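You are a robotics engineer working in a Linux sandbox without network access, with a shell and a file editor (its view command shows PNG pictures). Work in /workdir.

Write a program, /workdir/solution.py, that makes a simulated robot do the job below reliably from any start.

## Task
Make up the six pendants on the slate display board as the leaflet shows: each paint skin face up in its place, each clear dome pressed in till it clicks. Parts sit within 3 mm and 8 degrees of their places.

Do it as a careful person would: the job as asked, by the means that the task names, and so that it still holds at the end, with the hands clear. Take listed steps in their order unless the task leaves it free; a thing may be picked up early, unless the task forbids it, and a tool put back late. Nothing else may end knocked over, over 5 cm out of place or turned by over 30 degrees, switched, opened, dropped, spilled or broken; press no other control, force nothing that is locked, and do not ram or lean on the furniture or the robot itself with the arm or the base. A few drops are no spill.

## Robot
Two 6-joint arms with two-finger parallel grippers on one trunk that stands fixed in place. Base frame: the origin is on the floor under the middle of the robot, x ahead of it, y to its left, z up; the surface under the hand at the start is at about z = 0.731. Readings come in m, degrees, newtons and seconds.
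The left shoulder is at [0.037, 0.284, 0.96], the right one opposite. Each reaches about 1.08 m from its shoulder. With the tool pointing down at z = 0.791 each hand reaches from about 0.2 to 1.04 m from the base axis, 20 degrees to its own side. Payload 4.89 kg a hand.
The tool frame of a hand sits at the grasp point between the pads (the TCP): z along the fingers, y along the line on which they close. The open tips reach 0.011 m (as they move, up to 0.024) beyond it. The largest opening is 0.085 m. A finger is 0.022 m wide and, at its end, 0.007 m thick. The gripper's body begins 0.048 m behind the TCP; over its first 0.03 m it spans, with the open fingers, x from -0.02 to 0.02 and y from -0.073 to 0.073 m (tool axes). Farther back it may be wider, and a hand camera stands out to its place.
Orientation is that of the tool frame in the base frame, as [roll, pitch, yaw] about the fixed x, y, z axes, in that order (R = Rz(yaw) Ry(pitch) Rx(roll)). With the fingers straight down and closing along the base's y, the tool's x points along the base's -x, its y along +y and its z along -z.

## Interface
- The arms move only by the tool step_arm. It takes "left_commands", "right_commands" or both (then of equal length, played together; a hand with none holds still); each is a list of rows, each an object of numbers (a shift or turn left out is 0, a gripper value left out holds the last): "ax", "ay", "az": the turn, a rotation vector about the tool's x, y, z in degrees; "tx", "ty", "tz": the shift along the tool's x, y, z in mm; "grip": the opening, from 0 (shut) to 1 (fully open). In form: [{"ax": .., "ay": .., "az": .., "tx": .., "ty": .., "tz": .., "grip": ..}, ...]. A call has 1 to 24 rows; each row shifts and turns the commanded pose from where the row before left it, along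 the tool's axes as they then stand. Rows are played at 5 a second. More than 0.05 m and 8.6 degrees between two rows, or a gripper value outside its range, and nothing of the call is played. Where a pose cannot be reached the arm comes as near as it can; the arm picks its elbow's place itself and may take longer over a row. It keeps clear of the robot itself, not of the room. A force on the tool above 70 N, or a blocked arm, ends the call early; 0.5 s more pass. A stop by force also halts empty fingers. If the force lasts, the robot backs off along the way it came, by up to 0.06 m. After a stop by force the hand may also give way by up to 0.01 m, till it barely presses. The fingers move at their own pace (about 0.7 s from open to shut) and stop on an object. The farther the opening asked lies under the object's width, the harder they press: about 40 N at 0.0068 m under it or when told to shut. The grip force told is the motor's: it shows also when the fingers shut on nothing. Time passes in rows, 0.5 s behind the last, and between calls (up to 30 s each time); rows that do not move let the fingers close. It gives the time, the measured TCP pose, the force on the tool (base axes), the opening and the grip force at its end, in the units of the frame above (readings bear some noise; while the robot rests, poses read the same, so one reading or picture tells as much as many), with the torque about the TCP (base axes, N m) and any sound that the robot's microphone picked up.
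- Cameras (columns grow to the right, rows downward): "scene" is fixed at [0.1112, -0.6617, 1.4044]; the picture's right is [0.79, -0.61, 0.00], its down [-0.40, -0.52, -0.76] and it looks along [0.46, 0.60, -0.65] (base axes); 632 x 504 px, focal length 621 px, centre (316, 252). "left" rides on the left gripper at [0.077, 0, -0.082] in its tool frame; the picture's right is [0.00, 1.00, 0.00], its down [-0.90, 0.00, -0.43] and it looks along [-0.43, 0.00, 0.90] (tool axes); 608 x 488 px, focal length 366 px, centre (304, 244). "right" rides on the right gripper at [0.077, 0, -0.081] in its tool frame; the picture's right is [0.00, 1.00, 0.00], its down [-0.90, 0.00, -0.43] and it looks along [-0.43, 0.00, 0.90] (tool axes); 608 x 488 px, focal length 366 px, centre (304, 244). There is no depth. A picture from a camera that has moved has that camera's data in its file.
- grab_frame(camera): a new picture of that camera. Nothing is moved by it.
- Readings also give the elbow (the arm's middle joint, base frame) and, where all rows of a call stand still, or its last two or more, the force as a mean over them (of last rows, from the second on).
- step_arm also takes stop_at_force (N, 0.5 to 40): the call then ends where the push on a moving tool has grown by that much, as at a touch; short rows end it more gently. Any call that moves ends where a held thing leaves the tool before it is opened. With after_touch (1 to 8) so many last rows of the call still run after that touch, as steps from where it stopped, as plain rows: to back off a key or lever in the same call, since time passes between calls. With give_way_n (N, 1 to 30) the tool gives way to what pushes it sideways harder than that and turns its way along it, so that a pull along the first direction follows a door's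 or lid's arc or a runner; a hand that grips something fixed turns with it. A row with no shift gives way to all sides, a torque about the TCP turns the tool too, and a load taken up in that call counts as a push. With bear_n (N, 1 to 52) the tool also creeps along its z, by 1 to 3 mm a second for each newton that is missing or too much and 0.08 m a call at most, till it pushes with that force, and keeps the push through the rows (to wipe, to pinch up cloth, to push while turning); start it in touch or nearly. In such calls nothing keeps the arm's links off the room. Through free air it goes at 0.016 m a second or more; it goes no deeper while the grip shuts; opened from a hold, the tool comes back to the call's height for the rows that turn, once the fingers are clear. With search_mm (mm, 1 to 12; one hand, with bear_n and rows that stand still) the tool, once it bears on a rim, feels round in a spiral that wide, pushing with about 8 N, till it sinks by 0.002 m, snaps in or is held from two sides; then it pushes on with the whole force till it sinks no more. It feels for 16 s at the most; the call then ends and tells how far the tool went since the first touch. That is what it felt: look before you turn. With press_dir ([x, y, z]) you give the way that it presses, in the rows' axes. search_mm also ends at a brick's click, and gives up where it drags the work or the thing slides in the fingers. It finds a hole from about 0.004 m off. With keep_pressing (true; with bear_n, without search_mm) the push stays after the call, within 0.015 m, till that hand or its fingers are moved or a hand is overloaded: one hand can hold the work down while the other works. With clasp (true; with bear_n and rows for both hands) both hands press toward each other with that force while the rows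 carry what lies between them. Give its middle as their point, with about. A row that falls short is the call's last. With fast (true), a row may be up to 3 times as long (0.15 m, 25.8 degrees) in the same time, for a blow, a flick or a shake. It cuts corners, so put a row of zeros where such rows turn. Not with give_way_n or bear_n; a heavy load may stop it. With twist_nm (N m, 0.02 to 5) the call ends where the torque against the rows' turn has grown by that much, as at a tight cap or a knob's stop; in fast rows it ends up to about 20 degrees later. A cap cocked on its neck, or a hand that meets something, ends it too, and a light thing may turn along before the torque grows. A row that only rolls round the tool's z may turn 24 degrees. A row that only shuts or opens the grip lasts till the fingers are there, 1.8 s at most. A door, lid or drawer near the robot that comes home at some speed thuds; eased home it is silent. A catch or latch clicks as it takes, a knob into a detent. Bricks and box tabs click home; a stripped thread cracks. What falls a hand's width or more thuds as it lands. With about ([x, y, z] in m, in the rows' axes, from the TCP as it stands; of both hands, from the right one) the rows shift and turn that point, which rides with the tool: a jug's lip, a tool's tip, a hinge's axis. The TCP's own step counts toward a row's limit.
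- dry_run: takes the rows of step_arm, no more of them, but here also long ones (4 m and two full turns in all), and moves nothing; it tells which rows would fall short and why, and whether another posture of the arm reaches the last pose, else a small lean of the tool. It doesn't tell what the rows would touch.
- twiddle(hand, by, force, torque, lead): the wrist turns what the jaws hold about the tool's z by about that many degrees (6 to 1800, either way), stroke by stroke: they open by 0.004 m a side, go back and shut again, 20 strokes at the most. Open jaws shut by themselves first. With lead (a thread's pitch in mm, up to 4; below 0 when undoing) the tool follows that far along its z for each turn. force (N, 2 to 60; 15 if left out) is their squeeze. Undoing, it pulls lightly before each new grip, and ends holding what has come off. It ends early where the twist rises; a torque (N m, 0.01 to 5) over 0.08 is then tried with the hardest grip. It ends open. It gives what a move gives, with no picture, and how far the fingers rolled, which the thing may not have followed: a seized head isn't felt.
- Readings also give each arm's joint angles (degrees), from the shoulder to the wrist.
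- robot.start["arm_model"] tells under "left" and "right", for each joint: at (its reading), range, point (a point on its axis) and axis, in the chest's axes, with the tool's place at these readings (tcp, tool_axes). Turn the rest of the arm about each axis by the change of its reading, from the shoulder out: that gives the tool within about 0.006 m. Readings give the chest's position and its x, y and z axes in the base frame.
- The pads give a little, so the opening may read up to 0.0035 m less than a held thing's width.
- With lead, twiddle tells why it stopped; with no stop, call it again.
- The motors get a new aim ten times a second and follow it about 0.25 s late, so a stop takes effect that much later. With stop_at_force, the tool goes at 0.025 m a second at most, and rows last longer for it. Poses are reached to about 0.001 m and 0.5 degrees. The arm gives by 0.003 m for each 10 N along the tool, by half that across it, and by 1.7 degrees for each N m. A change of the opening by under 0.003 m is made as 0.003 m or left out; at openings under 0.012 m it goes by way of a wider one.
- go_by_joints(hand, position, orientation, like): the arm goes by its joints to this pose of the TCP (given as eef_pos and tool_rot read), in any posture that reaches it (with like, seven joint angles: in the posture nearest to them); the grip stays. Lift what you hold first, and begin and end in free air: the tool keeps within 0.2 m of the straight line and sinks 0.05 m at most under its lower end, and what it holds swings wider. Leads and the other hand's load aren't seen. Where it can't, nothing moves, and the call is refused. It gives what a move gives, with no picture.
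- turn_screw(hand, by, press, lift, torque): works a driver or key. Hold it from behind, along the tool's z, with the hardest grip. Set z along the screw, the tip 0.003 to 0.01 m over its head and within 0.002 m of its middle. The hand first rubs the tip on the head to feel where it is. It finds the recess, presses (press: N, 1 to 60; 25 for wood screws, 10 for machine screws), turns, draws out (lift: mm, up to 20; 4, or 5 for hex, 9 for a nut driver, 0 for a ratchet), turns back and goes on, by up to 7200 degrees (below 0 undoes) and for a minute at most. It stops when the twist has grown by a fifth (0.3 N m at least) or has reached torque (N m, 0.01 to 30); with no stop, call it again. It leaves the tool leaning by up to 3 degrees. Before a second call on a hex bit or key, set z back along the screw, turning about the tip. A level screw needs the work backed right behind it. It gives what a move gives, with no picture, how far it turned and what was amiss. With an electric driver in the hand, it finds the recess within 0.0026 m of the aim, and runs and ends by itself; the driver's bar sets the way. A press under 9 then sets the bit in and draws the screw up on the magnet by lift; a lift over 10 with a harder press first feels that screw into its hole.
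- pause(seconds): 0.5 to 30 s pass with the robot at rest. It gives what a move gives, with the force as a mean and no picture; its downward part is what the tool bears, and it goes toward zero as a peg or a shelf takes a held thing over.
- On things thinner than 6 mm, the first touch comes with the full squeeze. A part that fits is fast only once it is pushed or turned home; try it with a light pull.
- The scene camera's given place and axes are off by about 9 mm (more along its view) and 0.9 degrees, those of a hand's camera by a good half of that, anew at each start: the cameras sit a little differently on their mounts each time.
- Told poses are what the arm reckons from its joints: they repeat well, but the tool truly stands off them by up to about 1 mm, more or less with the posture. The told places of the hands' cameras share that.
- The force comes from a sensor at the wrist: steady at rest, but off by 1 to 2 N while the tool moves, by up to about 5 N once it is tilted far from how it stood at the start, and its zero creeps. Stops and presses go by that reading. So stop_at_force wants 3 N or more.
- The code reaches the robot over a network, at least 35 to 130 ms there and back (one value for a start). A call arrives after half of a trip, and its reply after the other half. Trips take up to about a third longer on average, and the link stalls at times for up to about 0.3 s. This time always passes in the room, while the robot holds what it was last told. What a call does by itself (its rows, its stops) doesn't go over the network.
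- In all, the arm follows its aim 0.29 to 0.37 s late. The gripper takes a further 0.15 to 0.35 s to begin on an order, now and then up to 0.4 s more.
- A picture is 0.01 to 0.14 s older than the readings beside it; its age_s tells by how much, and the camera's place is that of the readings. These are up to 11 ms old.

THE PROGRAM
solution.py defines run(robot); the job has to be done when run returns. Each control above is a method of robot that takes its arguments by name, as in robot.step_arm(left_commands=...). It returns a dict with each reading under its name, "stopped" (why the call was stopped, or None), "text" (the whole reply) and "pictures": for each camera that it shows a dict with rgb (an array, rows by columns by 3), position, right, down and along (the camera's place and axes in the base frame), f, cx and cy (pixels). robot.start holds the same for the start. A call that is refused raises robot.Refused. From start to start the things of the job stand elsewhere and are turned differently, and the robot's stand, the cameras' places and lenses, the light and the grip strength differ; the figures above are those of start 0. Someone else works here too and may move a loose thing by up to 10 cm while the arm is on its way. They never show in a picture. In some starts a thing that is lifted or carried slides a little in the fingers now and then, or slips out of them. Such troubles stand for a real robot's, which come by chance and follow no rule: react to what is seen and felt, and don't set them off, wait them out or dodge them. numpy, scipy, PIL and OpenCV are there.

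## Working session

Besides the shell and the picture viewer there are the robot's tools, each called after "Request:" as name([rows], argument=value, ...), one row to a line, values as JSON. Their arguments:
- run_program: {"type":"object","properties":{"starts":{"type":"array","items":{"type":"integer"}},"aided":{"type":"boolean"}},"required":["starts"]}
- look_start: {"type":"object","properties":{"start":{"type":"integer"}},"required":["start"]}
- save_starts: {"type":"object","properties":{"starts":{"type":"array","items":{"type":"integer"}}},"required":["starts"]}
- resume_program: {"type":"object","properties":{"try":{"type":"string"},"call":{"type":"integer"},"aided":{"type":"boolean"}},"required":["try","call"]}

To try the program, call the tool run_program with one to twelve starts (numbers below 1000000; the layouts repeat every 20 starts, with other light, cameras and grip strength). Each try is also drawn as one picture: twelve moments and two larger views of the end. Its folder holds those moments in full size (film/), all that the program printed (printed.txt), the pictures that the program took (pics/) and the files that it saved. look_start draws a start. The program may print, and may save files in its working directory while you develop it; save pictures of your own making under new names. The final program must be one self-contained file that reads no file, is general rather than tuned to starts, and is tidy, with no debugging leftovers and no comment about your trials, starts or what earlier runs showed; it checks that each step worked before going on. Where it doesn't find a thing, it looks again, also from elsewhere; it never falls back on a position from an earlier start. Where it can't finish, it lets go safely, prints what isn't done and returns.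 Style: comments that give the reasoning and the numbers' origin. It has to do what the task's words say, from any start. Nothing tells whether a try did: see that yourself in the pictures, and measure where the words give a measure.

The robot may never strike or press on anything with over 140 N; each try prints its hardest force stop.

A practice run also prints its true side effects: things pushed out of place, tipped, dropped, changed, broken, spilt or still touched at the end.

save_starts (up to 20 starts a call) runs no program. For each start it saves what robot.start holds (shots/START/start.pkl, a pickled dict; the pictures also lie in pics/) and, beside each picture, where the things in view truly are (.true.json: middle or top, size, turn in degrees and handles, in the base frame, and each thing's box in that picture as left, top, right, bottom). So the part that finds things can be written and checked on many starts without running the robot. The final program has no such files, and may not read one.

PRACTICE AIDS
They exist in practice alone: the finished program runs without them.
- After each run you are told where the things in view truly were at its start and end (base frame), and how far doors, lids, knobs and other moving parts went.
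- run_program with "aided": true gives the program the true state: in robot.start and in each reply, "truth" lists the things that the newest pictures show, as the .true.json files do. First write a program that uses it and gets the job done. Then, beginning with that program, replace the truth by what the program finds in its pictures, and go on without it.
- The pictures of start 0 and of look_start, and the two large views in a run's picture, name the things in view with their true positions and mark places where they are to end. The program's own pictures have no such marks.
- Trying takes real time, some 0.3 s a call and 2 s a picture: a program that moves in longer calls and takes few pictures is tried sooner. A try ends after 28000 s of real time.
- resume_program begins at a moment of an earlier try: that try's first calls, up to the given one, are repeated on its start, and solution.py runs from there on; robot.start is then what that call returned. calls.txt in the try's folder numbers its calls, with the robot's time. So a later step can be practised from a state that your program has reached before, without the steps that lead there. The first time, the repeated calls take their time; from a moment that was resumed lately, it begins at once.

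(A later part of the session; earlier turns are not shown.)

```bash
cd /workdir; cat src/p3.py
```

```text
# ----------------------------------------------------------------- the table

class Thing:
    """Something that was seen on the table."""

    def __init__(self, shape, where, colour=None):
        self.shape, self.pose, self.colour = shape, where, colour
        self.seated, self.level = False, True
        self.spread = 22  # how far it may lie from that pose
        self.sighting = np.inf  # distance of the best look at it so far
        self.failures = []  # the arms that have had trouble with it

    @property
    def middle(self):
        return apply(self.pose, self.shape.middle)

    def distance(self, points):
        return self.shape.distance(apply(inv(self.pose), points))

    def beside(self, points):
        """Distance of points from the thing as seen from above; negative over it."""
        local = apply(inv(self.pose), np.c_[points[:, :2], np.full(len(points), self.pose[2, 3])])
        if self.shape.round:
            return norm(local[:, :2], axis=1) - self.shape.width / 2
        return (abs(local[:, :2]) - (self.shape.length / 2, self.shape.width / 2)).max(axis=1)

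    @property
    def top(self):
        return self.pose[2, 3] + self.shape.height


def least_glare(views, where):
    return max(views, key=lambda view: view.colour(where, 12, SKIN.height)[1])


def paint_of(views, where):
    """The name of the paint on a disc at this pose, or None if it shows none."""
    hue, saturation, _ = least_glare(views, where).colour(where, 12, SKIN.height)
    name = min(HUES, key=lambda paint: abs(wrapped(hue - HUES[paint])))
    if name in ("red", "pink"):  # near in hue, but pink is the paler
        name = "red" if wrapped(hue) + 30 * (saturation - 0.5) > -1 else "pink"
    # The table is a dull green and bare wood a dull yellow, so those two must be vivid.
    vivid = saturation > {"green": 0.36, "yellow": 0.6}.get(name, 0.25)
    return name if vivid and abs(wrapped(hue - HUES[name])) < min(25, abs(hue - WOOD_HUE)) else None


def pattern_of(view, where):
    """Spectrum of a skin's marbling along rings, without the slow changes that light makes."""
    rings = apply(where, [circle(radius, SKIN.height, count=180)[:, :3] for radius in range(4, 16)])
    spectrum = np.fft.rfft(sample(view.logs, view.project(rings)).mean(axis=2))
    spectrum[:, :3] = 0
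    return unit(spectrum)


class Table:
    """What is known of the table, its walls and all that stands on it."""

    CELL = 5

    def __init__(self):
        self.z = 735.0  # about as the brief gives it; measured once the board is found
        xs, ys = np.arange(-100, 1500, self.CELL), np.arange(-1400, 1400, self.CELL)
        self.cells = np.stack(np.meshgrid(xs, ys, indexing="ij"), axis=-1).astype(float)
        self.seen = np.zeros(self.cells.shape[:2], bool)
        self.green = self.seen.copy()
        self.frame = np.eye(4)  # x runs from the front edge to the back wall
        self.low, self.high = np.full(2, -2000.0), np.full(2, 2000.0)  # its corners in that frame
        self.leaflets = []
        self.surveyed = False
        self.things = []

    def all(self, shape):
        return [thing for thing in self.things if thing.shape is shape]

    def forget(self, thing):
        if thing in self.things:
            self.things.remove(thing)

    # -- room to move

    def chart(self, view):
        """Add a view from high up to the map of the green top, and outline the top anew."""
        points = np.dstack([self.cells, np.full(self.seen.shape, self.z)])
        pixels = view.project(points)
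        shown = (sample(view.clear, pixels) > 0) & ((points - view.eye) @ view.camera[:3, 2] > 50)
        shown &= norm(points - view.eye, axis=2) < 2.2 * (view.eye[2] - self.z)
        logs = sample(cv2.GaussianBlur(view.logs, (0, 0), 1.2), pixels)
        # Walls, floor and paper are beige or brown: more red than green, under any colour cast.
        green = shown & (greenness(logs) > 0.055) & (logs[..., 1] > logs[..., 0] + 0.01)
        self.seen |= shown
        self.green |= ndimage.binary_opening(green)
        patches, _ = ndimage.label(self.green)
        sizes = np.bincount(patches.ravel())
        top = self.cells[self.green & (sizes[patches] > 400)]
        if len(top) == 0:
            return
        hull = cv2.convexHull(np.float32(top))[:, 0]
        # The top is far longer than deep, so it is narrowest straight across.
        yaw = min(np.arange(-60, 60, 0.5), key=lambda a: np.ptp(hull @ flat(0, 0, 0, a)[:2, 0]))
        self.frame = flat(0, 0, 0, yaw)
        local = hull @ self.frame[:2, :2]
        self.low, self.high = local.min(axis=0), local.max(axis=0)

    def find_leaflets(self):
        """Find the leaflets by their lower edges: green before and beside, none behind."""
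        points = self.cells.reshape(-1, 2)
        explained = self.green.copy()
        for thing in self.things:
            if not thing.shape.round:
                explained |= thing.beside(points).reshape(explained.shape) < 8
        evidence = np.float32(self.seen) - 2 * np.float32(explained & self.seen)
        evidence[(self.cells @ self.frame[:2, 0] < self.low[0] + 50)] = -1
        span = np.arange(-250, 251, self.CELL)
        around = np.stack(np.meshgrid(span, span, indexing="ij"), axis=-1)
        yaws, scores = yaw_of(self.frame) + np.arange(-16, 17, 2), []
        for yaw in yaws:
            behind, aside = np.moveaxis(around @ flat(0, 0, 0, yaw)[:2, :2], 2, 0)
            inner = (behind >= 0) & (behind < 30) & (abs(aside) < LEAFLET_WIDTH / 2)
            outer = (behind >= -15) & (behind < 30) & (abs(aside) < LEAFLET_WIDTH / 2 + 25)
            outer &= ~inner
            scores.append(np.minimum(cv2.filter2D(evidence, -1, inner / inner.sum()),
                                     -cv2.filter2D(evidence, -1, outer / outer.sum())))
        best, self.leaflets = np.max(scores, axis=0), []
        while best.max() > 0.4:
            peak = np.unravel_index(np.argmax(best), best.shape)
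            yaw = yaws[np.argmax([score[peak] for score in scores])]
            self.leaflets.append(flat(*self.cells[peak], 0, yaw))
            local = (self.cells - self.cells[peak]) @ self.leaflets[-1][:2, :2]
            best[(abs(local) < (100, LEAFLET_WIDTH)).all(axis=2)] = 0

    def leaflet_distance(self, points):
        distance = np.full(points.shape[:-1], np.inf)
        for leaflet in self.leaflets:
            x, y, z = np.moveaxis(apply(inv(raised(leaflet, self.z)), points), -1, 0)
            face = (z * LEAFLET_DEPTH - x * LEAFLET_HEIGHT) / np.hypot(LEAFLET_DEPTH, LEAFLET_HEIGHT)
            side = np.max([face, z - LEAFLET_HEIGHT, x - LEAFLET_DEPTH - 50], axis=0)
            end = abs(y) - LEAFLET_WIDTH / 2
            distance = np.minimum(distance, np.where((side > 0) & (end > 0), np.hypot(side, end),
                                                     np.maximum(side, end)))
        return distance

    def room(self, points):
        """Distance of points from all that is tall. Beyond the known top there is taken
        to be wall, except on the robot's side."""
        x, y, z = np.moveaxis(apply(inv(self.frame), points), -1, 0)
        distance = np.min([self.high[0] - x, self.high[1] - y, y - self.low[1],
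                           self.leaflet_distance(points)], axis=0)
        return distance if self.surveyed else np.minimum(distance, z - self.z - LEAFLET_HEIGHT)

    def lattice(self, spacing, border):
        """Evenly spread points on the top."""
        axes = [np.linspace(low + border, high - border,
                            max(1, int(np.ceil((high - low - 2 * border) / spacing)) + 1))
                for low, high in zip(self.low, self.high)]
        return apply(self.frame, [(x, y, self.z) for x, y in itertools.product(*axes)])

    def free_spots(self, part):
        """Places on the bare top where a part can lie in any turn, with room for the fingers."""
        radius = norm(part.shape.hull[0, :2]) + 25
        spots = self.lattice(30, radius + 20)
        bare = ndimage.distance_transform_edt(ndimage.binary_closing(self.green, iterations=5))
        cells = (spots[:, :2] - self.cells[0, 0]) / self.CELL
        free = ndimage.map_coordinates(bare, cells.T, order=0) * self.CELL > radius - 15
        for thing in self.things:
            if thing is not part:
                free &= thing.beside(spots) > radius
        return spots[free]

    # -- things

    def supports(self, shape, place):
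        """The heights at which a part could lie level at this place, the likeliest first."""
        point = np.array([place], float)
        beneath = [thing for thing in self.things
                   if thing.shape.length > max(50, shape.length) and thing.beside(point) < 4]
        heights = sorted((thing.top for thing in beneath), reverse=True)
        if shape is SKIN and any(thing.shape is REST for thing in beneath):
            heights.insert(0, self.z + POST_HEIGHT)
        return heights + [self.z] * all(thing.beside(point) > -4 for thing in beneath)

    def settle(self, view, shape, point):
        """Fit a round part that shows at a point of one view, taking it to lie level."""
        edges, rim = (CUP, 11) if shape is BEZEL else (shape.edges, 4)
        guess = view.slid(pose(point), self.supports(shape, point)[0] + rim - point[2])
        return fit([view], edges, raised(guess, -rim), LYING + (0, 0, 2, 0, 0, 0), 8)

    def matches(self, views, part, turns, leeway):
        """The poses, with score and paint, at which views show a part in one of some turns."""
        shape, finds = part.shape, []
        edges, cell = CUP if shape is BEZEL else shape.edges, 1 if shape.round else 2.5
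        # Its like, known to be another, must not pass for it; nor any ring for a dome.
        rivals = [thing for thing in self.things if thing is not part
                  and (thing.shape is shape or shape is DOME and thing.shape.round)]

        def vacant(where):
            return all(norm(thing.middle - apply(where, shape.middle)) > 13 for thing in rivals)

        guesses = search(views, edges, part.middle, part.spread,
                         self.z + np.arange(0, 48, 2.5 * cell), turns[::1 + len(turns) // 40], cell)
        for guess in list(filter(vacant, guesses))[:5]:
            starts = [pose(apply(guess, shape.middle)) @ turn @ pose(-shape.middle) for turn in turns]
            starts.sort(key=lambda start: -sum(Trace(view, edges, start, 1, 6).score for view in views))
            where, score = max((fit(views, edges, start, leeway, 7) for start in starts[:4]), key=SCORE)
            paint = paint_of(views, where) if shape is SKIN else None
            if shape is BEZEL and score > 0.42:
                where, loop = turned_to_loop(views, where)
                where, score = fit(views, BEZEL.edges, where, leeway, 0)[0], score * (loop > 0.5)
            if score > 0.42 and vacant(where) and (paint or shape is not SKIN):
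                finds.append((where, score - (paint != part.colour), paint))
        return finds

    def locate(self, views, part):
        """Measure a part in views from two sides, however it lies. Says whether it is there."""
        shape = part.shape
        if shape.round:
            level = [np.eye(4)]
            askew = [flat(0, 0, 0, way) @ pose(turn=(tilt, 0, 0))
                     for tilt in range(10, 51, 10) for way in range(0, 360, 600 // tilt)]
        else:
            level = [flat(0, 0, 0, yaw_of(part.pose) + turn / 2)
                     for turn in range(-part.spread, part.spread, 6)]
            askew = [turn @ pose(turn=(roll, pitch, 0)) for roll in range(-36, 37, 12)
                     for pitch in (0, 7, -7) for turn in level]
        finds = self.matches(views, part, level, LEVEL)
        if all(score < 0.72 for _, score, _ in finds):
            # With more freedom anything fits a little better, which must not count.
            finds += [(where, score - 0.06, paint)
                      for where, score, paint in self.matches(views, part, askew, FREE)]
        if not finds:
            return False
        where, _, paint = max(finds, key=SCORE)
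        part.pose, part.colour, part.spread, part.sighting = where, paint, 22, 0
        part.level = tilt_of(where) < 2
        if shape.round:
            # What it lies on tells its height better than the views do. Glass is measured
            # roughly, but clear of all edges it can only lie level.
            x, y, z = part.middle - shape.middle
            support = min(self.supports(shape, part.middle), key=lambda height: abs(height - z))
            clear = all(thing is part or abs(thing.beside(part.middle[None])) > 18 for thing in self.things)
            slack = 2.5 if shape is DOME and clear else 1
            part.level = tilt_of(where) < 5 * slack ** 2 and abs(support - z) < 2 * slack
            if part.level:
                part.pose = flat(x, y, support, yaw_of(where))
        return True

    def enter(self, view, shape, where, colour=None):
        """Note a sighting, as a thing already known if it can be that one."""
        single = shape in (BOARD, REST, MAT)
        known = [thing for thing in self.all(shape) if single or apart(thing.pose, where) < 25]
        thing = known[0] if known else Thing(shape, where, colour)
        if not known:
            self.things.append(thing)
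        if single and where[:3, 1] @ thing.pose[:3, 1] < 0:
            where = where @ flat(0, 0, 0, 180)  # they look the same both ways round
        sighting = norm(view.eye - where[:3, 3]) * (1 if view.arm.calibrated else 3)
        # A place is good to about a hundredth of the distance; beyond that, the thing has moved.
        moved = single and norm(offset(thing.pose, where)) > 0.015 * sighting
        if not thing.seated and (sighting < thing.sighting or moved):
            thing.pose, thing.colour, thing.sighting = where, colour, sighting
        return thing

    def scan(self, view, outline, z, yaws, cell):
        """Poses, the best first, at which a level outline shows anywhere in a view."""
        height, ahead = view.eye[2] - z, view.camera[:3, 2]
        place = view.eye + 0.8 * height * ahead
        return search([view], outline, place, height, [z], [flat(0, 0, 0, yaw) for yaw in yaws], cell)

    def spot_large(self, view):
        """Find the board, the strips, the skin rest and the mat in a view."""
        found = []
        for shape in (BOARD, STRIP, REST, MAT):
            ways = 2 if shape is STRIP else 1
            guesses = self.scan(view, shape.outline, self.z, np.arange(0, 180 * ways, 3), 3.2)
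            for guess in guesses[:3 * ways]:
                if any(thing.beside(guess[None, :3, 3]) < 0 for thing in found
                       if shape is not STRIP or thing.shape is STRIP):
                    continue
                where, score = max((fit([view], shape.edges, view.slid(guess, rise), LEVEL)
                                    for rise in (0, -12, 12)), key=SCORE)
                hue, saturation, logs = view.colour(where, 20, shape.height)
                wooden = saturation > 0.3 and abs(hue - WOOD_HUE) < 15
                dark = logs.mean() < np.median(view.logs[view.clear > 0]) - 0.1 and not wooden
                # A bare rectangle is easily mimicked, so it must fit well and have its colour.
                sure = {REST: wooden and score > 0.75, MAT: dark and score > 0.8}.get(shape, score > 0.7)
                if sure and Trace(view, shape.edges, where).share > 0.7:
                    if self.surveyed and shape is not STRIP:
                        where = flat(*view.slid(where, self.z - where[2, 3])[:3, 3], yaw_of(where))
                    found.append(self.enter(view, shape, where))
        return found

    def identify(self, view, point):
        """Tell which round part shows at a point, if any: its shape, pose and paint."""
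        where = pose(point)
        if paint_of([view], raised(where, -SKIN.height)):
            found, score = self.settle(view, SKIN, point)
            paint = paint_of([view], found)
            return (SKIN, found, paint) if paint and score > 0.4 else None
        cup, cup_score = self.settle(view, BEZEL, point)
        # Glass shows the colour of what is under it; a bezel is grey and has its loop.
        inside = greenness(view.colour(where, 11, 0)[2])
        outside = greenness(sample(view.logs, view.project(apply(where, circle(26, 0)[:, :3]))))
        opaque = inside < 0.4 * np.percentile(outside, 15) and np.percentile(outside, 15) > 0.055
        if cup_score > 0.42:
            cup, loop = turned_to_loop([view], cup)
            if opaque or cup_score + loop > 1.25:
                return BEZEL, cup, None
        found, score = self.settle(view, DOME, point)
        return (DOME, found, None) if score > 0.52 and not opaque else None

    def spot_round(self, view):
        """Find the loose bezels, skins and domes in a view."""
        cell, found = max(0.8, (view.eye[2] - self.z) / 330), []
        # Rings of several sizes, for the three kinds lying higher or lower than 12 mm.
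        rings = [ring for radius in (17, 18.5, 20, 21.5)
                 for ring in self.scan(view, circle(radius, 0), self.z + 12, [0], cell)[:20]]
        # Pockets, and parts that sit in them, are rings too.
        taken = [apply(strip.pose @ pocket, (0, 0, 4)) for strip in self.all(STRIP)
                 for pocket in POCKETS]
        taken += [apply(thing.pose, (0, 0, 10)) for thing in self.all(BEZEL) if thing.seated]
        taken = [(point, 12) for point in taken]
        for ring in rings:
            point = ring[:3, 3]
            local = apply(inv(self.frame), point)[:2]
            if (any(norm(np.cross(other - point, unit(view.eye - point))) < gap for other, gap in taken)
                    or (local < self.low - 10).any() or (local > self.high + 10).any()
                    or self.leaflet_distance(np.linspace(point, view.eye, 40)).min() < 8
                    or not view.shows(apply(ring, BEZEL.hull * (1, 1, 0))).all()):
                continue
            identity = self.identify(view, point)
            taken.append((point, 26 if identity else 3))
            if identity:
                found.append(self.enter(view, *identity))
        return found

    def spot(self, view, large=True, keep=None):
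        """Bring the things up to date with a view. A loose part is dropped from the
        list when a good look at its place no longer shows it."""
        found = (self.spot_large(view) if large else []) + self.spot_round(view)
        for thing in list(self.things):
            if thing is keep or thing.seated or not thing.shape.round:
                continue
            replaced = any(other is not thing and other.shape.round and other.sighting < thing.sighting
                           and apart(thing.pose, other.pose) < 20 for other in self.things)
            sight = view.eye - thing.pose[:3, 3]
            plain = (norm(sight) < 330 and sight[2] > 0.85 * norm(sight) and thing.level
                     and view.shows(apply(thing.pose, thing.shape.hull * 1.1)).all())
            if replaced or plain and thing not in found:
                self.forget(thing)
        return found
```

```bash
cd /workdir; cat src/p4.py
```

```text
# ------------------------------------------------------------------ the arms

class Trouble(Exception):
    """A step did not work out; the text says how."""


DOWN = pose(turn=(0, 180, 0))  # fingers down, closing along y, the camera toward -x
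OPEN = 85
TOUCH = 4  # the least force that the wrist's sensor tells safely while the tool moves
CARRY = 62  # height of the tips on the way: clear of the pendants, yet no great fall


def between(start, end, yaw=None, stride=45):
    """Poses from start to end, no farther apart than a row may go (50 mm, 8.6 degrees)."""
    yaw = wrapped(yaw_of(end) - yaw_of(start)) if yaw is None else yaw
    rest = offset(flat(0, 0, 0, yaw) @ start, end)[3:]
    shift = end[:3, 3] - start[:3, 3]
    count = int(max(norm(shift) / stride, (abs(yaw) + norm(rest)) / 8.2)) + 1
    path = []
    for share in np.arange(1, count + 1) / count:
        path.append(flat(0, 0, 0, yaw * share) @ start @ pose(turn=rest * share))
        path[-1][:3, 3] = start[:3, 3] + shift * share
    return path


def carried(tools, points):
    """Points of the tool's frame, for each of many tool poses."""
    return np.einsum("nij,kj->nki", tools[:, :3, :3], points) + tools[:, None, :3, 3]


class Arm:
    """One arm with its gripper and camera."""

    # From the arm model: upper arm, forearm, the wrist's two offsets, and wrist to TCP.
    UPPER, FORE, ASIDE, LINK, HAND = 425, 392, 134, 100, 242

    def __init__(self, robot, name, table):
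        self.robot, self.name, self.table, self.other = robot, name, table, None
        self.side = 1 if name == "left" else -1
        self.base = 1000 * np.add(robot.start["chest position"],
                                  robot.start["arm_model"][name]["point"][0])
        self.mount_error, self.calibrated = np.eye(4), False
        self.held, self.in_hand = None, None  # the part in the fingers, and its pose in the tool
        self.bay, self.parked, self.heard = self.bays()[6], False, ""
        self.read(robot.start)
        self.aim = self.pose  # rows count from the commanded pose, which is not told
        self.mount = inv(self.pose) @ View(robot.start["pictures"][name], self).told

    def read(self, reply):
        turn = Rotation.from_euler("xyz", reply[self.name + "_tool_rot"], degrees=True)
        self.pose = pose(1000 * np.array(reply[self.name + "_eef_pos"]), turn.as_rotvec(degrees=True))
        self.opening = 1000 * reply[self.name + "_width"]
        self.heard += str(reply.get("heard") or "")

    def picture(self):
        return View(self.robot.grab_frame(camera=self.name)["pictures"][self.name], self)

    # -- reach and room

    def posture(self, tools):
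        """For tool poses: balls that enclose the arm (centres, radii), the margin to the
        limits of its reach, and the hand's yaw counted on through the last joint."""
        axis, up = tools[:, :3, 2], np.array([0, 0, 1.0])
        wrist = tools[:, :3, 3] - self.HAND * axis
        x, y, _ = (wrist - self.base).T
        heading = np.arctan2(y, x) + self.side * np.arcsin(np.minimum(1, self.ASIDE / np.hypot(x, y)))
        ahead = np.c_[np.cos(heading), np.sin(heading), 0 * heading]
        outward = self.side * np.cross(up, ahead)
        link = unit(np.cross(axis, self.side * outward))
        knuckle = wrist - self.LINK * link
        forearm_end = knuckle + self.ASIDE * outward
        out, rise = np.sum((knuckle - self.base) * ahead, axis=1), knuckle[:, 2] - self.base[2]
        span = np.hypot(out, rise)
        lift = np.arctan2(rise, out) + np.arccos(np.clip(
            (self.UPPER ** 2 + span ** 2 - self.FORE ** 2) / (2 * self.UPPER * span), -1, 1))
        elbow = self.base + self.UPPER * (np.cos(lift)[:, None] * ahead + np.sin(lift)[:, None] * up)
        roll = np.degrees(np.arctan2(np.sum(np.cross(link, tools[:, :3, 0]) * axis, axis=1),
                                     -np.sum(link * tools[:, :3, 0], axis=1)))
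        # The elbow neither folded, stretched nor behind the trunk; the last joint within 175.
        margin = np.min([span - 150, 805 - span, self.UPPER * np.cos(lift) + 130,
                         3 * (170 - abs(roll))], axis=0)
        half, tip = self.opening / 2, tip_of(self.opening)
        hand = [(0, 0, -242, 62), (0, 0, -190, 52), (0, 0, -140, 46), (0, 0, -95, 48), (77, 0, -90, 36)]
        hand += [(0, side * y, z, radius) for side in (-1, 1) for y, z, radius in
                 ((50, -62, 28), (half + 12, tip - 42, 19), (half + 6, tip - 12, 14))]
        if self.held:
            hand += [(*corner, 0) for corner in apply(self.in_hand, self.held.shape.hull[::2])]
        hand = np.array(hand)
        links = [(knuckle, 65), (forearm_end, 70), (elbow, 80), (self.base + 0 * elbow, 85)]
        links += [(elbow + share * (forearm_end - elbow), 55) for share in (0.25, 0.5, 0.75)]
        links += [(elbow + share * (self.base - elbow) - self.ASIDE * outward, radius)
                  for share, radius in ((0, 85), (0.3, 70), (0.5, 70), (0.7, 70), (1, 90))]
        centres = np.hstack([carried(tools, hand[:, :3]), np.stack([at for at, _ in links], axis=1)])
        return centres, np.r_[hand[:, 3], [r for _, r in links]], margin, np.degrees(heading) + roll

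    def room(self, tools, alone=False):
        """For tool poses: how much is to spare, in reach and toward walls, leaflets, the
        table and the other arm (if alone: once that is parked). Below 0 is too little."""
        centres, radii, margin, _ = self.posture(np.asarray(tools))
        gaps = self.table.room(centres) - radii - 12
        # All but the fingers stays above the finished pendants, which stand 45 mm high.
        gaps = np.minimum(gaps, np.where(radii > 25, centres[..., 2] - self.table.z - radii - 20, np.inf))
        others, sizes, _, _ = self.other.posture((self.other.bay if alone else self.other.pose)[None])
        spacing = norm(centres[:, :, None] - others[0], axis=3) - sizes
        gaps = np.minimum(gaps, spacing.min(axis=2) - radii - 15)
        return np.minimum(margin, gaps.min(axis=1))

    def route(self, goal):
        """A free path to a goal: straight, or else by a place where the hand has room to turn."""
        least = min(0, self.room([self.aim])[0] - 3)  # from a tight spot, no tighter
        height = max(self.aim[2, 3], goal[2, 3])
        places = [np.r_[self.base[:2] + radius * flat(0, 0, 0, self.side * angle)[:2, 0], height + lift]
                  for radius in (400, 520, 640, 760) for angle in range(-75, 31, 15)
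                  for lift in (0, 120, 300)]
        places.sort(key=lambda at: norm(at - self.aim[:3, 3]) + norm(at - goal[:3, 3]) + 3 * at[2])
        detours = ([pose(at - end[:3, 3]) @ end for end in (self.aim, goal)] for at in places)
        for stops in itertools.chain([[]], detours):
            stops = np.array([self.aim, *stops, goal])
            yaws, path = self.posture(stops)[3], []
            for start, end, rough in zip(stops, stops[1:], np.diff(yaws)):
                turn = rough + wrapped(yaw_of(end) - yaw_of(start) - rough)
                path += between(start, end, turn, 28 if self.held else 45)
            if self.room(path).min() >= least:
                return path
        return None

    # -- moving

    def rows(self, path):
        return [dict(zip(("tx", "ty", "tz", "ax", "ay", "az"), offset(start, end).tolist()))
                for start, end in zip([self.aim, *path], path)]

    def play(self, path, opening=None, **options):
        """Send a path as rows. Returns why it was stopped, or None."""
        for first in range(0, len(path), 24):
            rows, before = self.rows(path[first:first + 24]), self.pose
            if opening is not None and first == 0:
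                rows[0]["grip"] = float(opening) / OPEN
            reply = self.robot.step_arm(**{self.name + "_commands": rows}, **options)
            self.read(reply)
            self.aim, self.parked = path[first + len(rows) - 1], False
            if reply["stopped"]:
                self.aim = before = self.pose
            if self.held and not self.holding():
                # It fell a moment before the stop, or else before the call began.
                part = self.let_go()
                part.pose = flat(*before[:2, 3], self.table.z + 10, yaw_of(before @ self.in_hand))
                part.level, part.spread = False, 80
                raise Trouble("the part has slipped out")
            if reply["stopped"]:
                break
        # Small errors are mostly the servos' scatter, so only a part of them is taken over.
        error = offset(self.aim, self.pose)
        self.aim = nudged(self.aim, error * (0.4 if norm(error) < 1.5 else 1))
        return reply["stopped"]

    def follow(self, path, opening=None):
        """Go along a path through free air, and let the arm settle for a row."""
        stopped = self.play(path + path[-1:], opening)
        if stopped:
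            raise Trouble(stopped)
        if norm(offset(path[-1], self.pose)) > 5:
            raise Trouble("the arm fell short of its goal")

    def travel(self, goal, opening=None):
        path = self.route(goal)
        if path is None:
            raise Trouble("there is no free way for the arm")
        self.follow(path, opening)

    def rise(self, height):
        """Go straight up until the tips are so high above the table."""
        missing = self.table.z + height - apply(self.pose, (0, 0, tip_of(self.opening)))[2]
        if missing > 1:
            self.follow(between(self.aim, raised(self.aim, missing), stride=15))

    def arrive(self, goal, tolerance=0.35):
        """Come to a nearby pose exactly. The joints stick on steps under a millimetre,
        so each try takes a short run-up."""
        for attempt in range(4):
            run_up = pose((2 * (attempt > 0), 0, 4)) @ goal
            self.follow(between(self.aim, run_up, stride=20) + [run_up]
                        + between(run_up, goal, stride=2.5) + [goal])
            if apart(goal, self.pose) < tolerance:
                break

    def lower(self, depth, stride=1.5):
        """Go straight down by depth, or until something is touched; says whether it was."""
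        goal = raised(self.aim, -depth)
        stopped = self.play(between(self.aim, goal, stride=stride) + [goal], stop_at_force=TOUCH)
        if stopped and "as was asked" not in stopped:
            raise Trouble(stopped)
        return bool(stopped)

    def grip(self, opening):
        self.play([self.aim] * 3, opening)

    def holding(self):
        return abs(self.opening - self.held.shape.width) < 2.2

    def let_go(self):
        part, self.held = self.held, None
        part.pose = self.pose @ self.in_hand
        self.grip(max(self.opening, part.shape.width) + 6)
        return part

    def stand_over(self, point, yaws, opening):
        """Bring the upright hand, in any of these turns, with its tips 10 mm over a point."""
        goals = [raised(flat(*point, yaw), 10 + tip_of(opening)) @ DOWN for yaw in yaws]
        goals = [goal for goal, room in zip(goals, self.room(goals)) if room > 0]
        if not goals:
            raise Trouble("the hand cannot stand upright there")
        goal = min(goals, key=lambda goal: np.ptp(self.posture(np.array([goal, self.aim]))[3]))
        self.travel(raised(goal, max(5, self.table.z + CARRY - point[2])))
        self.grip(opening)
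        self.arrive(goal, 0.8)

    def bays(self):
        """Poses in which the arm stands aside, from the farthest out."""
        return [flat(*self.base[:2], self.table.z + 330, self.side * angle) @ flat(440, 0, 0, yaw) @ DOWN
                for angle in range(35, -30, -8) for yaw in (0, 60, -60)]

    def park(self):
        """Stand aside, as far out as the walls allow, to leave the table to the other arm."""
        for bay, room in zip(self.bays(), self.room(self.bays())):
            path = self.route(bay) if room > 10 and not self.parked else None
            if path:
                self.follow(path)
                self.bay, self.parked = bay, True

    # -- looking

    def viewpoint(self, point, distance, yaw, lean):
        """The tool pose that shows a point 13 degrees above the picture's middle, clear of
        the fingers. With no lean, that is nearly straight from above."""
        sight = apply(self.mount, distance * pose(turn=(13, 0, 0))[:3, 2])
        return flat(*point, yaw) @ DOWN @ pose(turn=(0, lean, 0)) @ pose(-sight)

    def viewpoints(self, point, distance, yaw, lean=0, alone=False):
        """The possible poses from which to see a point, those most like the one asked first."""
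        options = sorted(itertools.product(range(-180, 180, 15), (-30, -15, 0, 12, 25, 40), (1, 1.3)),
                         key=lambda o: abs(o[0]) / 8 + abs(o[1] - lean) - min(0, o[1]) + 60 * o[2])
        tools = np.array([self.viewpoint(point, distance * farther, yaw + turn, leaning)
                          for turn, leaning, farther in options])
        return tools[self.room(tools, alone) > 5]

    def look_from(self, goals):
        """A picture from the first of some poses to which there is a way, or None."""
        for goal in goals[:8]:
            path = self.route(goal)
            if path:
                self.follow(path + [goal], OPEN)
                return self.picture()
        return None

    def look_at(self, point, distance, yaw=None, lean=0):
        yaw = yaw_of(self.aim) if yaw is None else yaw
        return self.look_from(self.viewpoints(point, distance, yaw, lean))

    def look_twice(self, point, distance, angle, yaw=None):
        """Two pictures of a point, with about this angle between their lines of sight."""
        first = self.look_at(point, distance, yaw, 25)
        goals = self.viewpoints(point, distance, yaw_of(self.aim), 25 - angle)
        if first:
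            likeness = unit((goals @ self.mount)[:, :3, 3] - point) @ unit(first.eye - point)
            goals = goals[np.argsort(np.maximum(likeness, np.cos(np.radians(angle - 5))), kind="stable")]
        second = first and self.look_from(goals)
        if not second:
            raise Trouble("the hand cannot get a view of the place")
        return [first, second]

    def calibrate(self, thing):
        """Find how the camera truly sits on the hand, from views of one large thing from
        several sides: only the true mount puts it at the same place in all of them, and
        at the height at which the fingertips feel it."""
        shape, traces, heights = thing.shape, [], []
        x, y, _ = thing.pose[:3, 3] - self.base
        heading, centre = np.degrees(np.arctan2(y, x)), apply(thing.pose, (0, 0, shape.height))
        values = np.zeros(12)  # corrections to the thing's pose and to the mount
        leeway = np.r_[LEVEL, 5, 5, 5, 0.6, 0.6, 0.6]  # the mount's, as the brief gives it

        def residuals(v):
            where, error = nudged(thing.pose, v[:6]), nudged(np.eye(4), v[6:])
            return np.concatenate([trace.misfit(where, trace.view.told @ error) for trace in traces]
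                                  + [v / leeway, (where[2, 3] - np.array(heights)) / 0.1])

        for turn, lean, distance in ((0, 0, 300), (0, 40, 200), (90, 40, 200), (90, 0, 200),
                                     (0, -15, 200), (-90, 0, 200), (-90, 40, 200)):
            view = self.look_at(centre, distance, heading + turn, lean)
            if view is None:
                continue
            guess = nudged(thing.pose, values[:6])
            guesses = search([view], shape.outline, guess[:3, 3], 40, guess[2, 3] + np.arange(-21, 22, 3),
                             [flat(0, 0, 0, yaw_of(guess) + yaw) for yaw in (-1.5, 0, 1.5)], 2)
            where, score = max((fit([view], shape.edges, start, FREE) for start in [guess] + guesses[:3]),
                               key=SCORE)
            if score > 0.55:
                traces.append(Trace(view, shape.edges, where))
                values = improve(residuals, improve(residuals, values))
                self.mount_error = nudged(np.eye(4), values[6:])
        self.mount_error = np.eye(4)
        if len(traces) < 4 or 0.3 * norm(residuals(values)) / np.sqrt(40 * len(traces)) > 1.2:
            raise Trouble(f"the views of the {shape.name} do not agree")
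        # This spot is bare on the board, on a strip and on the skin rest alike.
        spot = apply(nudged(thing.pose, values[:6]), (30, 0, shape.height))
        self.stand_over(spot, yaw_of(thing.pose) + np.arange(0, 360, 90), 0)
        if self.lower(14):
            heights.append(self.pose[2, 3] - tip_of(0) - shape.height)
        self.rise(CARRY)
        if not heights or abs(heights[0] + shape.height - spot[2]) > 4:
            raise Trouble(f"the {shape.name} is not felt where it is seen")
        values = improve(residuals, values)
        thing.pose, self.mount_error = nudged(thing.pose, values[:6]), nudged(np.eye(4), values[6:])
        self.calibrated = True
```

```bash
cd /workdir; head -c 29000 src/p5.py
```

```text
# ------------------------------------------------------------------- the job

# How far above its foot the tips hold a part: a little more than it sinks into its seat.
# Skin and dome have too low a side for that; they are let go in the bezel's mouth.
BITE = {STRIP: 6.5, BEZEL: 5.5, SKIN: 0.3, DOME: 3.2}
# How far under its width the grip is asked to close: 7 gives the full force.
SQUEEZE = {STRIP: 7, BEZEL: 7, SKIN: 4, DOME: 7}


def grasp(shape, yaw, lean, along, higher):
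    """A tool pose in the part's frame. A leaning hand holds with the lower corner of its pads."""
    inset = 10 * np.sqrt(abs(lean) / 45)
    height = BITE[shape] + higher + (10 - inset) * np.sin(np.radians(abs(lean)))
    return (flat(along, 0, height, yaw) @ DOWN @ pose(turn=(0, lean, 0))
            @ pose((np.sign(lean) * inset, 0, -tip_of(shape.width))))


class Seat:
    """A place that the leaflet shows a part in."""

    def __init__(self, name, shape, parent, local, colour=None):
        self.name, self.shape, self.colour = name, shape, colour
        self.parent, self.local = parent, local
        self.part, self.tries = None, 0

    @property
    def holder(self):
        return self.parent.part

    @property
    def yaw(self):
        return self.parent.yaw if self.parent else yaw_of(self.part.pose)

    @property
    def pose(self):
        return flat(*apply(self.holder.pose, self.local[:3, 3]), self.yaw)

    @property
    def depth(self):
        return self.holder.shape.height - self.local[2, 3]

    def choices(self):
        """The poses that fill it; only a dome may be turned at will."""
        return [self.pose @ flat(0, 0, 0, yaw) for yaw in range(0, 360, 30 if self.shape is DOME else 360)]


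class Transfer:
    """The best way for one arm to take a part to one of some places, and what it costs."""

    def __init__(self, arm, part, places):
        shape, table = part.shape, arm.table
        self.arm, self.part = arm, part
        options = np.array(list(itertools.product(
            range(0, 360, 15 if shape.round else 180), (0, 8, -8, 16, -16, 28, -28, 40),
            (0,) if shape.round else (0, 25, -25, 50, -50),
            (0,) if part.level else (0.3 - BITE[shape], 0, 1.8))))
        grasps = np.array([grasp(shape, *option) for option in options])
        picks = part.pose @ grasps
        # The fingers' outsides, opened by 3 mm a side, at the grip and on the way down to it.
        half, tip = shape.width / 2 + 3, tip_of(shape.width)
        fingers = carried(picks, [(x, side * (half + y), tip - z) for side in (-1, 1)
                                  for x in (-11, -4, 4, 11)
                                  for y, z in ((0, 0), (7, 0), (14, 10), (16, 25), (25, 42))])
        fingers = np.hstack([fingers + (0, 0, rise) for rise in (0.8, 10)])
        gaps = np.where(fingers[..., 2].min(axis=1) > table.z, 12.0, 0)
        for thing in table.things:
            if thing is not part and thing.beside(part.pose[None, :3, 3]) < 110:
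                points = fingers.reshape(-1, 3)
                # A finger that stays above a thing is not in its way, however near.
                distance = np.where(apply(inv(thing.pose), points)[:, 2] > thing.shape.height,
                                    12, thing.distance(points))
                gaps = np.minimum(gaps, distance.reshape(len(options), -1).min(axis=1))
        turns, failures = arm.posture(picks)[3], min(3, part.failures.count(arm))
        cost = (self.cramp(picks) + abs(options[:, 1]) + 0.3 * abs(options[:, 2]) + 1.5 * (12 - gaps)
                + np.where(gaps < 0.5, np.inf, 0) + 100 * abs(picks[:, 2, 1]) + 4 * options[:, 3]
                + 0.02 * abs(turns - arm.posture(arm.aim[None])[3])
                # After a failure, the hand tries from another side.
                + failures * (5 + 3 * np.cos(np.radians(2 * turns + 137 * failures))))
        costs = [cost + self.cramp(place @ grasps) + 0.01 * abs(arm.posture(place @ grasps)[3] - turns)
                 for place in places]
        self.choice, best = np.unravel_index(np.argmin(costs), np.shape(costs))
        self.cost, self.place, self.grasp = np.min(costs), places[self.choice], grasps[best]
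        self.opening = shape.width + 6 + min(8, max(0, gaps[best] - 2))

    def cramp(self, tools):
        """A cost for working at these poses: none with ample room, endless without any."""
        room = np.minimum(*(self.arm.room(raised(tools, rise), alone=True) for rise in (0, 50)))
        return np.where(room < 2, np.inf, 0.4 * np.maximum(0, 30 - room))


class Job:
    """The leaflet's steps, and the skills that they take."""

    TRIES = 10  # rounds for one seat before it is given up

    def __init__(self, robot):
        self.robot, self.table = robot, Table()
        self.arm, other = Arm(robot, "left", self.table), Arm(robot, "right", self.table)
        self.arm.other, other.other = other, self.arm
        self.board = Seat("board", BOARD, None, None)
        strips = [Seat(f"{row} strip", STRIP, self.board, recess)
                  for row, recess in zip(("upper", "lower"), RECESSES)]
        bezels, skins, domes = [], [], []
        for strip, colours in zip(strips, COLOURS):
            for pocket, colour in zip(POCKETS, colours):
                bezels.append(Seat(f"bezel of the {colour} pendant", BEZEL, strip, pocket))
                skins.append(Seat(f"{colour} skin", SKIN, bezels[-1], SKIN_SEAT, colour))
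                domes.append(Seat(f"dome of the {colour} pendant", DOME, bezels[-1], DOME_SEAT))
        self.seats = strips + bezels + skins + domes
        self.part = None  # the one being worked on
        self.first_hold = None  # its pose in the tool when the fingers closed
        self.missed = None  # where a part was last looked for
        self.patterns = {}  # each skin's marbling, the right way up

    # -- getting to know the table

    def survey(self):
        """Look round from above the start, where there is room, then find the board."""
        table, views = self.table, []
        for arm in (self.arm, self.arm.other):
            arm.travel(flat(arm.aim[0, 3] - 60, arm.aim[1, 3], table.z + 410) @ DOWN, OPEN)
            home = arm.aim[:3, 3]
            for yaw, lean in ((0, 25), (0, -20), (arm.side * 80, 0), (0, 0)):
                path = between(arm.aim, flat(*home, yaw) @ DOWN @ pose(turn=(0, lean, 0)))
                if arm.room(path).min() >= min(0, arm.room([arm.aim])[0] - 3):
                    arm.follow(path + path[-1:])
                views.append(arm.picture())
        self.map(views)
        further = self.sweep(self.arm.aim[:3, 3], 800, 470)
        while not (table.all(BOARD) and table.leaflets):
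            views.append(next(further, None))
            if views[-1] is None:
                raise Trouble("the board and its leaflet were not found")
            self.map(views[-1:])
        self.board.part = table.all(BOARD)[0]
        table.surveyed, table.z = True, self.board.part.pose[2, 3]
        for arm in (self.arm.other, self.arm):  # now, while the board is bare
            self.attempt(self.use, arm)
        # With the true height and camera, the same pictures give a better map.
        table.seen[:] = table.green[:] = False
        for thing in table.things:
            thing.sighting = np.inf
        self.map(views)
        for view in views:
            table.spot_round(view)
        self.attempt(self.look, self.board.part.middle, 300)
        # Board and rest look the same both ways round; "up" is the way toward the leaflet.
        for thing in table.all(BOARD) + table.all(REST):
            backward = thing.pose[:3, 1] @ table.frame[:3, 0] < 0
            thing.pose = flat(*thing.pose[:2, 3], table.z, yaw_of(thing.pose) + 180 * backward)

    def map(self, views):
        for view in views:
            self.table.chart(view)
            self.table.spot_large(view)
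        self.table.find_leaflets()

    def switch_to(self, arm):
        arm.other.park()
        self.arm = arm

    def use(self, arm):
        """Let this arm work, after calibrating it on the best thing that it can get round."""
        self.switch_to(arm)
        for attempt in range(6):
            if arm.calibrated:
                return
            anchors = [thing for thing in self.table.things if thing.shape in (BOARD, STRIP, REST)
                       and not any(seat.part and seat.holder is thing for seat in self.seats)]
            anchors.sort(key=lambda thing: max(200, abs(norm(thing.pose[:2, 3] - arm.base[:2]) - 600)))
            anchor = anchors[attempt // 2 % len(anchors)]
            if not self.attempt(arm.calibrate, anchor):
                self.attempt(self.look, anchor.middle, 350)
            elif not arm.other.calibrated:
                self.table.z = anchor.pose[2, 3]  # at first, all these stand on the top
        if not arm.calibrated:
            raise Trouble(f"the {arm.name} camera could not be calibrated")

    def look(self, point, distance):
        view = self.arm.look_at(point, distance)
        if view is None:
            raise Trouble("the hand cannot get a view of the place")
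        self.table.spot(view)

    def sweep(self, centre, radius, distance):
        """Views that cover the table round a point, working outward, by whichever arm can."""
        points = [point for point in self.table.lattice(0.6 * distance, 0.25 * distance)
                  if norm((point - centre)[:2]) < radius] or [centre]
        for arm in (self.arm, self.arm.other):
            pending, points = points, []
            while pending:
                pending.sort(key=lambda at: norm((at - centre)[:2]) + norm((at - arm.aim[:3, 3])[:2]))
                point, view = pending.pop(0), None
                if len(arm.viewpoints(point, distance, 0, alone=True)):
                    self.switch_to(arm)
                    view = arm.look_at(point, distance)
                if view:
                    yield view
                else:
                    points.append(point)

    def find(self, seat):
        """A loose part for a seat: the nearest that is known, else one searched for, first
        round the place where one went missing, then everywhere, then from closer up."""
        views = itertools.chain(*(self.sweep(self.missed, radius, distance) for radius, distance in
                                  ((0, 320), (260, 300), (750, 380), (750, 240))))
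        while True:
            parts = [part for part in self.table.all(seat.shape)
                     if not part.seated and part.colour == seat.colour]
            if parts:
                # One that has fallen comes first, as it may be in the way.
                return min(parts, key=lambda part: (len(part.failures) // 3, part.level,
                                                    apart(part.pose, seat.pose)))
            view = next(views, None)
            if view is None:
                seat.tries += self.TRIES // 2
                raise Trouble("no such part was found")
            self.table.spot(view)

    # -- taking a part

    def direct(self, part, seat):
        """The better arm's transfer of a part into a seat; changing arms costs a little."""
        return min((Transfer(arm, part, seat.choices()) for arm in (self.arm, self.arm.other)),
                   key=lambda transfer: (transfer.cost + 8 * (transfer.arm is not self.arm),
                                         norm(part.middle - transfer.arm.base)))

    def plan(self, part, seat):
        """The transfer to make next, and whether it ends in the seat. If no arm can do that
        in one grip, or the part lies askew, it first goes to a free spot."""
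        arms, transfer = (self.arm, self.arm.other), self.direct(part, seat)
        if part.level and transfer.cost < 42:
            return transfer, True
        front = self.board.part.pose[:3, 3] - 120 * self.table.frame[:3, 0]
        spots = sorted(self.table.free_spots(part),
                       key=lambda at: norm(at - front) + 0.7 * norm(at - part.pose[:3, 3]))
        for spot in spots[:60:3]:
            places = [flat(*spot, yaw) for yaw in range(0, 360, 60)]
            for arm in arms:
                transfer = Transfer(arm, part, places)
                there = Thing(part.shape, transfer.place)
                if (transfer.cost < np.inf and apart(there.pose, part.pose) > 60
                        and self.direct(there, seat).cost < 30):
                    return transfer, False
        raise Trouble("neither hand can get at the part")

    def examine(self, transfer):
        """Measure a part from two sides, and take note of what lies round it."""
        part, table = transfer.part, self.table
        self.missed = part.middle
        distance = part.spread + (170 if part.shape.round else 270)
        views = self.arm.look_twice(part.middle, distance, 40, yaw_of(part.pose @ transfer.grasp))
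        if not table.locate(views, part):
            table.forget(part)
            self.look(self.missed, 330)
            raise Trouble("the part is no longer where it was seen")
        table.spot(views[0], large=not (part.shape.round and part.level), keep=part)
        if part.shape is SKIN:
            self.orient(part, least_glare(views, part.pose))

    def orient(self, skin, view):
        """Give a skin's pose the turn of its marbling. On the rest, that stands as in the
        leaflet; anywhere else, it is compared with how it looked there."""
        rests = self.table.all(REST)
        posted = skin.level and abs(skin.pose[2, 3] - self.table.z - POST_HEIGHT) < 0.1
        if posted or skin.colour not in self.patterns:
            yaw = yaw_of(rests[0].pose) if rests else yaw_of(self.table.frame) - 90
            skin.pose = skin.pose @ flat(0, 0, 0, yaw - yaw_of(skin.pose))
            self.patterns[skin.colour] = pattern_of(view, skin.pose)
        else:
            likeness = (pattern_of(view, skin.pose) * self.patterns[skin.colour].conj()).sum(axis=0)
            skin.pose = skin.pose @ flat(0, 0, 0, np.argmax(np.fft.irfft(likeness, 360)))

    def pick(self, transfer):
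        arm, part, shape = self.arm, transfer.part, transfer.part.shape
        goal = part.pose @ transfer.grasp
        above = apply(part.pose, shape.hull)[:, 2].max() - part.pose[2, 3] - BITE[shape] + 6
        arm.travel(raised(goal, above + 32), OPEN)
        arm.grip(transfer.opening)
        arm.arrive(raised(goal, above), 2)
        where, score = fit([arm.picture()], shape.edges, part.pose, LYING, 6)
        if score < 0.33:
            raise Trouble("the part is not under the fingers")
        part.pose, goal = where, where @ transfer.grasp
        if apart(goal, arm.pose) > 0.8:
            arm.arrive(raised(goal, above), 0.7)
        arm.lower(above, 3)
        if arm.pose[2, 3] - goal[2, 3] > 2:
            raise Trouble("the fingers met something on the way down")
        arm.grip(shape.width - SQUEEZE[shape])
        arm.held, arm.in_hand = part, inv(arm.pose) @ where
        if not arm.holding():
            arm.let_go()
            raise Trouble("the fingers did not close on the part")
        arm.in_hand[1, 3] = 0  # the pads have centred it
        where, score = fit([arm.picture()], shape.edges, arm.pose @ arm.in_hand,
                           np.array([2, 1, 0.1, 0.2, 0.2, 3]), 3)
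        if score > 0.42:
            arm.in_hand = inv(arm.pose) @ where
        self.first_hold = arm.in_hand
        arm.rise(CARRY)

    def check_hold(self):
        """Measure how the part sits in the fingers, where its weight may have drawn it down.
        Returns the view with the part masked, for measuring what is below."""
        arm, part, view = self.arm, self.arm.held, self.arm.picture()
        leeway = np.array([0.3, 0.3, 2, 1, 1, 0.5] if part.shape.round else [1, 0.5, 2, 1, 6, 0.5])
        where, score = max((fit([view], part.shape.edges, raised(arm.pose @ self.first_hold, -drop),
                                leeway, 0) for drop in (0, 1.5, 3, 4.5, 6)), key=SCORE)
        if score > 0.42:
            arm.in_hand = inv(arm.pose) @ where
        part.pose = arm.pose @ arm.in_hand
        return view.without([part])

    # -- putting it down

    def carry(self, place, aside=0):
        """Bring the held part over a place, or so far beside it toward the camera's side."""
        arm = self.arm
        for share in (1, 0.5, 0):
            goal = place @ inv(arm.in_hand)
            goal[:2, 3] += share * aside * unit(goal[:2, 0])
            goal[2, 3] += self.table.z + CARRY - BITE[arm.held.shape] - place[2, 3]
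            if arm.room([goal])[0] > 0:
                break
        arm.travel(goal)
        arm.follow([goal])

    def lay_down(self, place):
        """Set the held part on the bare table."""
        arm, part = self.arm, self.arm.held
        self.carry(place)
        self.check_hold()
        arm.follow(between(arm.aim, raised(place @ inv(arm.in_hand), 26), stride=20))
        arm.lower(28, 3)
        arm.let_go()
        part.pose, part.level = place, True
        arm.rise(CARRY)

    def locate_holder(self, seat, views):
        """Measure what the seat is part of; says whether it is where it should be."""
        holder = seat.holder
        edges, others = holder.shape.edges, []
        if holder.shape is BEZEL:
            edges = edges[edges[:, 2] == BEZEL.height]  # the rest is hidden by pocket and skin
        else:
            others = [other.part for other in self.seats if other.part and other.holder is holder]
        views = [view.without(others) for view in views]
        where, score = max((fit(views, edges, holder.pose, LYING, slide) for slide in (0, 7)), key=SCORE)
        if score > 0.5:
            yaw = seat.yaw if holder.shape is BEZEL else yaw_of(where)
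            holder.pose = flat(*where[:2, 3], holder.pose[2, 3], yaw)
        return score > 0.5

    def insert(self, seat, choice):
        """Lower the held part into its seat and let go."""
        arm, shape = self.arm, seat.shape
        # From a little aside, the camera sees past a round part, or to the end of a recess.
        self.carry(seat.choices()[choice], -32 if shape.round else 45)
        if not self.locate_holder(seat, [self.check_hold()]):
            raise Trouble(f"the {seat.holder.shape.name} is not where it was")
        self.carry(seat.choices()[choice])

        def probe(shift):
            """Lower the part so far off the seat's middle; returns how deep it gets."""
            goal = seat.choices()[choice] @ inv(arm.in_hand) @ pose((*shift, 0))
            arm.arrive(raised(goal, seat.depth + 8))
            arm.lower(8 + min(seat.depth, BITE[shape]) + 1.5)
            sunk = seat.holder.top - (arm.pose @ arm.in_hand)[2, 3]
            if sunk < -5:
                raise Trouble("something lies on the seat")
            return sunk

        # Seats have 0.6 mm of play or more, so probes 1 mm apart cannot all miss.
        depths = {}
        for shift in ((0, 0), (1, 0), (-1, 0), (0, 1), (0, -1), (2, 0), (-2, 0)):
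            depths[shift] = probe(shift)
            # A part that has slid down unseen seems to stop short, but less so in its seat.
            if depths[shift] - min(0, *depths.values()) > 1.8 or shape is SKIN:
                break
        else:
            probe(max(depths, key=lambda shift: depths[shift] - 0.5 * norm(shift)))
        arm.let_go()
        arm.rise(CARRY)

    def sits(self, seat, part):
        """Look whether a part is in its seat, well within 3 mm and 8 degrees."""
        views = self.arm.look_twice(seat.pose[:3, 3], 190 if part.shape.round else 290, 35)
        if not self.table.locate(views, part):
            return False
        self.locate_holder(seat, [view.without([] if part.shape is SKIN else [part]) for view in views])
        error = offset(seat.pose @ pose(part.shape.middle), part.pose @ pose(part.shape.middle))
        if part.shape is SKIN:
            self.orient(part, least_glare(views, part.pose))
            error[3:] = 0  # the shiny wall blurs its tilt, but so low down it must lie flat
        return norm(error[:2]) < 1.8 and error[2] < 1.8 and norm(error[3:]) < 6

    def gather(self, seat):
        """Push a skin or dome that hangs on the rim into the mouth: the fingers close on
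        the bezel's axis just above the rim, from two directions."""
        arm, narrow, wide = self.arm, seat.shape.width + 0.6, 62
        point = apply(seat.holder.pose, (0, 0, BEZEL.height + 0.8 + tip_of(narrow) - tip_of(wide)))
        for yaw in (seat.yaw + 45, seat.yaw - 45):
            arm.stand_over(point, (yaw, yaw + 180), wide)
            if not arm.lower(10, 2):
                arm.grip(narrow)
                arm.grip(narrow + 10)
            arm.rise(CARRY)

    def press(self, seat):
        """Press a dome home with the shut fingertips; says whether it clicked."""
        arm, home = self.arm, apply(seat.pose, (0, 0, DOME.height))
        arm.stand_over(home, yaw_of(arm.aim) + np.arange(0, 360, 30), 0)
        # In the mouth a dome stands 1.5 mm proud; on the rim it would be 4.7.
        if arm.lower(12) and arm.pose[2, 3] - tip_of(0) - home[2] < 3.2:
            for force in (14, 26, 38, 52):  # push fits take up to 45 N
                if force > 14 and "snap" in arm.heard:
                    break
                arm.play([arm.aim] * 6, bear_n=force)
            # The arm has yielded by about 0.5 mm for each newton, which is taken back first.
            arm.play(between(arm.aim, raised(arm.aim, 36), stride=12) + [raised(arm.aim, 36)])
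        arm.rise(CARRY)
        return "snap" in arm.heard

    def secure(self, seat, part):
        """See to it that a part which has come down on its seat sits in it; says whether it does."""
        for second in (False, True) if seat.holder.shape is BEZEL else (False,):
            if second:
                self.gather(seat)
            if self.press(seat) if seat.shape is DOME else self.sits(seat, part):
                x, y = (part.pose if seat.shape in (STRIP, BEZEL) else seat.pose)[:2, 3]
                part.pose = flat(x, y, seat.pose[2, 3], yaw_of(part.pose))
                seat.part, part.seated, self.arm.heard = part, True, ""
                return True
        return False

    # -- the loop

    def fill(self, seat):
        """One round for a seat: fetch a part and put it in, or at least nearer."""
        part = self.part = self.find(seat)
        transfer = self.direct(part, seat)
        for _ in range(3):
            self.use(transfer.arm)
            self.examine(transfer)
            if apart(part.pose, seat.pose) < 12 and self.secure(seat, part):
                return
            transfer, final = self.plan(part, seat)
            if transfer.arm is self.arm:
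                break
        self.use(transfer.arm)
        self.pick(transfer)
        if not final:
            self.lay_down(transfer.place)
            return
        self.insert(seat, transfer.choice)
        if not self.secure(seat, part):
            part.level = False
            raise Trouble("the part does not sit in its seat")

    def recover(self, seat):
        """After trouble, empty the hand safely and take a fresh look at the work."""
        arm, part = self.arm, self.part
        arm.rise(CARRY)
        if arm.held:
            places = [flat(*spot, yaw_of(arm.pose @ arm.in_hand)) for spot in self.table.free_spots(part)]
            places = [place for place in places if arm.room([place @ inv(arm.in_hand)])[0] > 20]
            if places:
                self.lay_down(min(places, key=lambda place: apart(place, arm.pose)))
            else:
                arm.lower(CARRY, 3)
                arm.let_go()
                arm.rise(CARRY)
            self.look(self.board.part.middle, 350)
        elif part and part.spread > 22 and apart(part.pose, seat.pose) < 25:
            self.secure(seat, part)  # it may have fallen right into its seat

    def next_seat(self):
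        """The first open seat in the leaflet's order that has all its parts under it."""
        for index, seat in enumerate(self.seats):
            under = [other for other in self.seats[:index] if other.shape is SKIN and other.parent is seat.parent]
            if not seat.part and seat.tries < self.TRIES and all(other.part for other in under + [seat.parent]):
                return seat
        return None

    def attempt(self, step, *arguments):
        """Run a step; says whether it went through."""
        try:
            step(*arguments)
        except (Trouble, self.robot.Refused) as trouble:
            print("Trouble:", trouble)
            return False
        return True

    def work(self):
        if any(self.attempt(self.survey) for _ in range(2)):
            self.missed = self.board.part.pose[:3, 3]
            while seat := self.next_seat():
                seat.tries, self.part = seat.tries + 1, None
                if not self.attempt(self.fill, seat):
                    if self.part:
                        self.part.failures.append(self.arm)
                    any(self.attempt(self.recover, seat) for _ in range(3))
                for done in self.seats:  # what sits on the board goes along if that is pushed
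                    if done.part and norm(done.part.pose[:3, 3] - done.pose[:3, 3]) > 3:
                        done.part.pose = done.pose
        self.attempt(self.arm.rise, 150)
        missing = [seat.name for seat in self.seats if not seat.part]
        print("Not done: " + ", ".join(missing) if missing else "All six pendants are made up.")


def run(robot):
    Job(robot).work()
```

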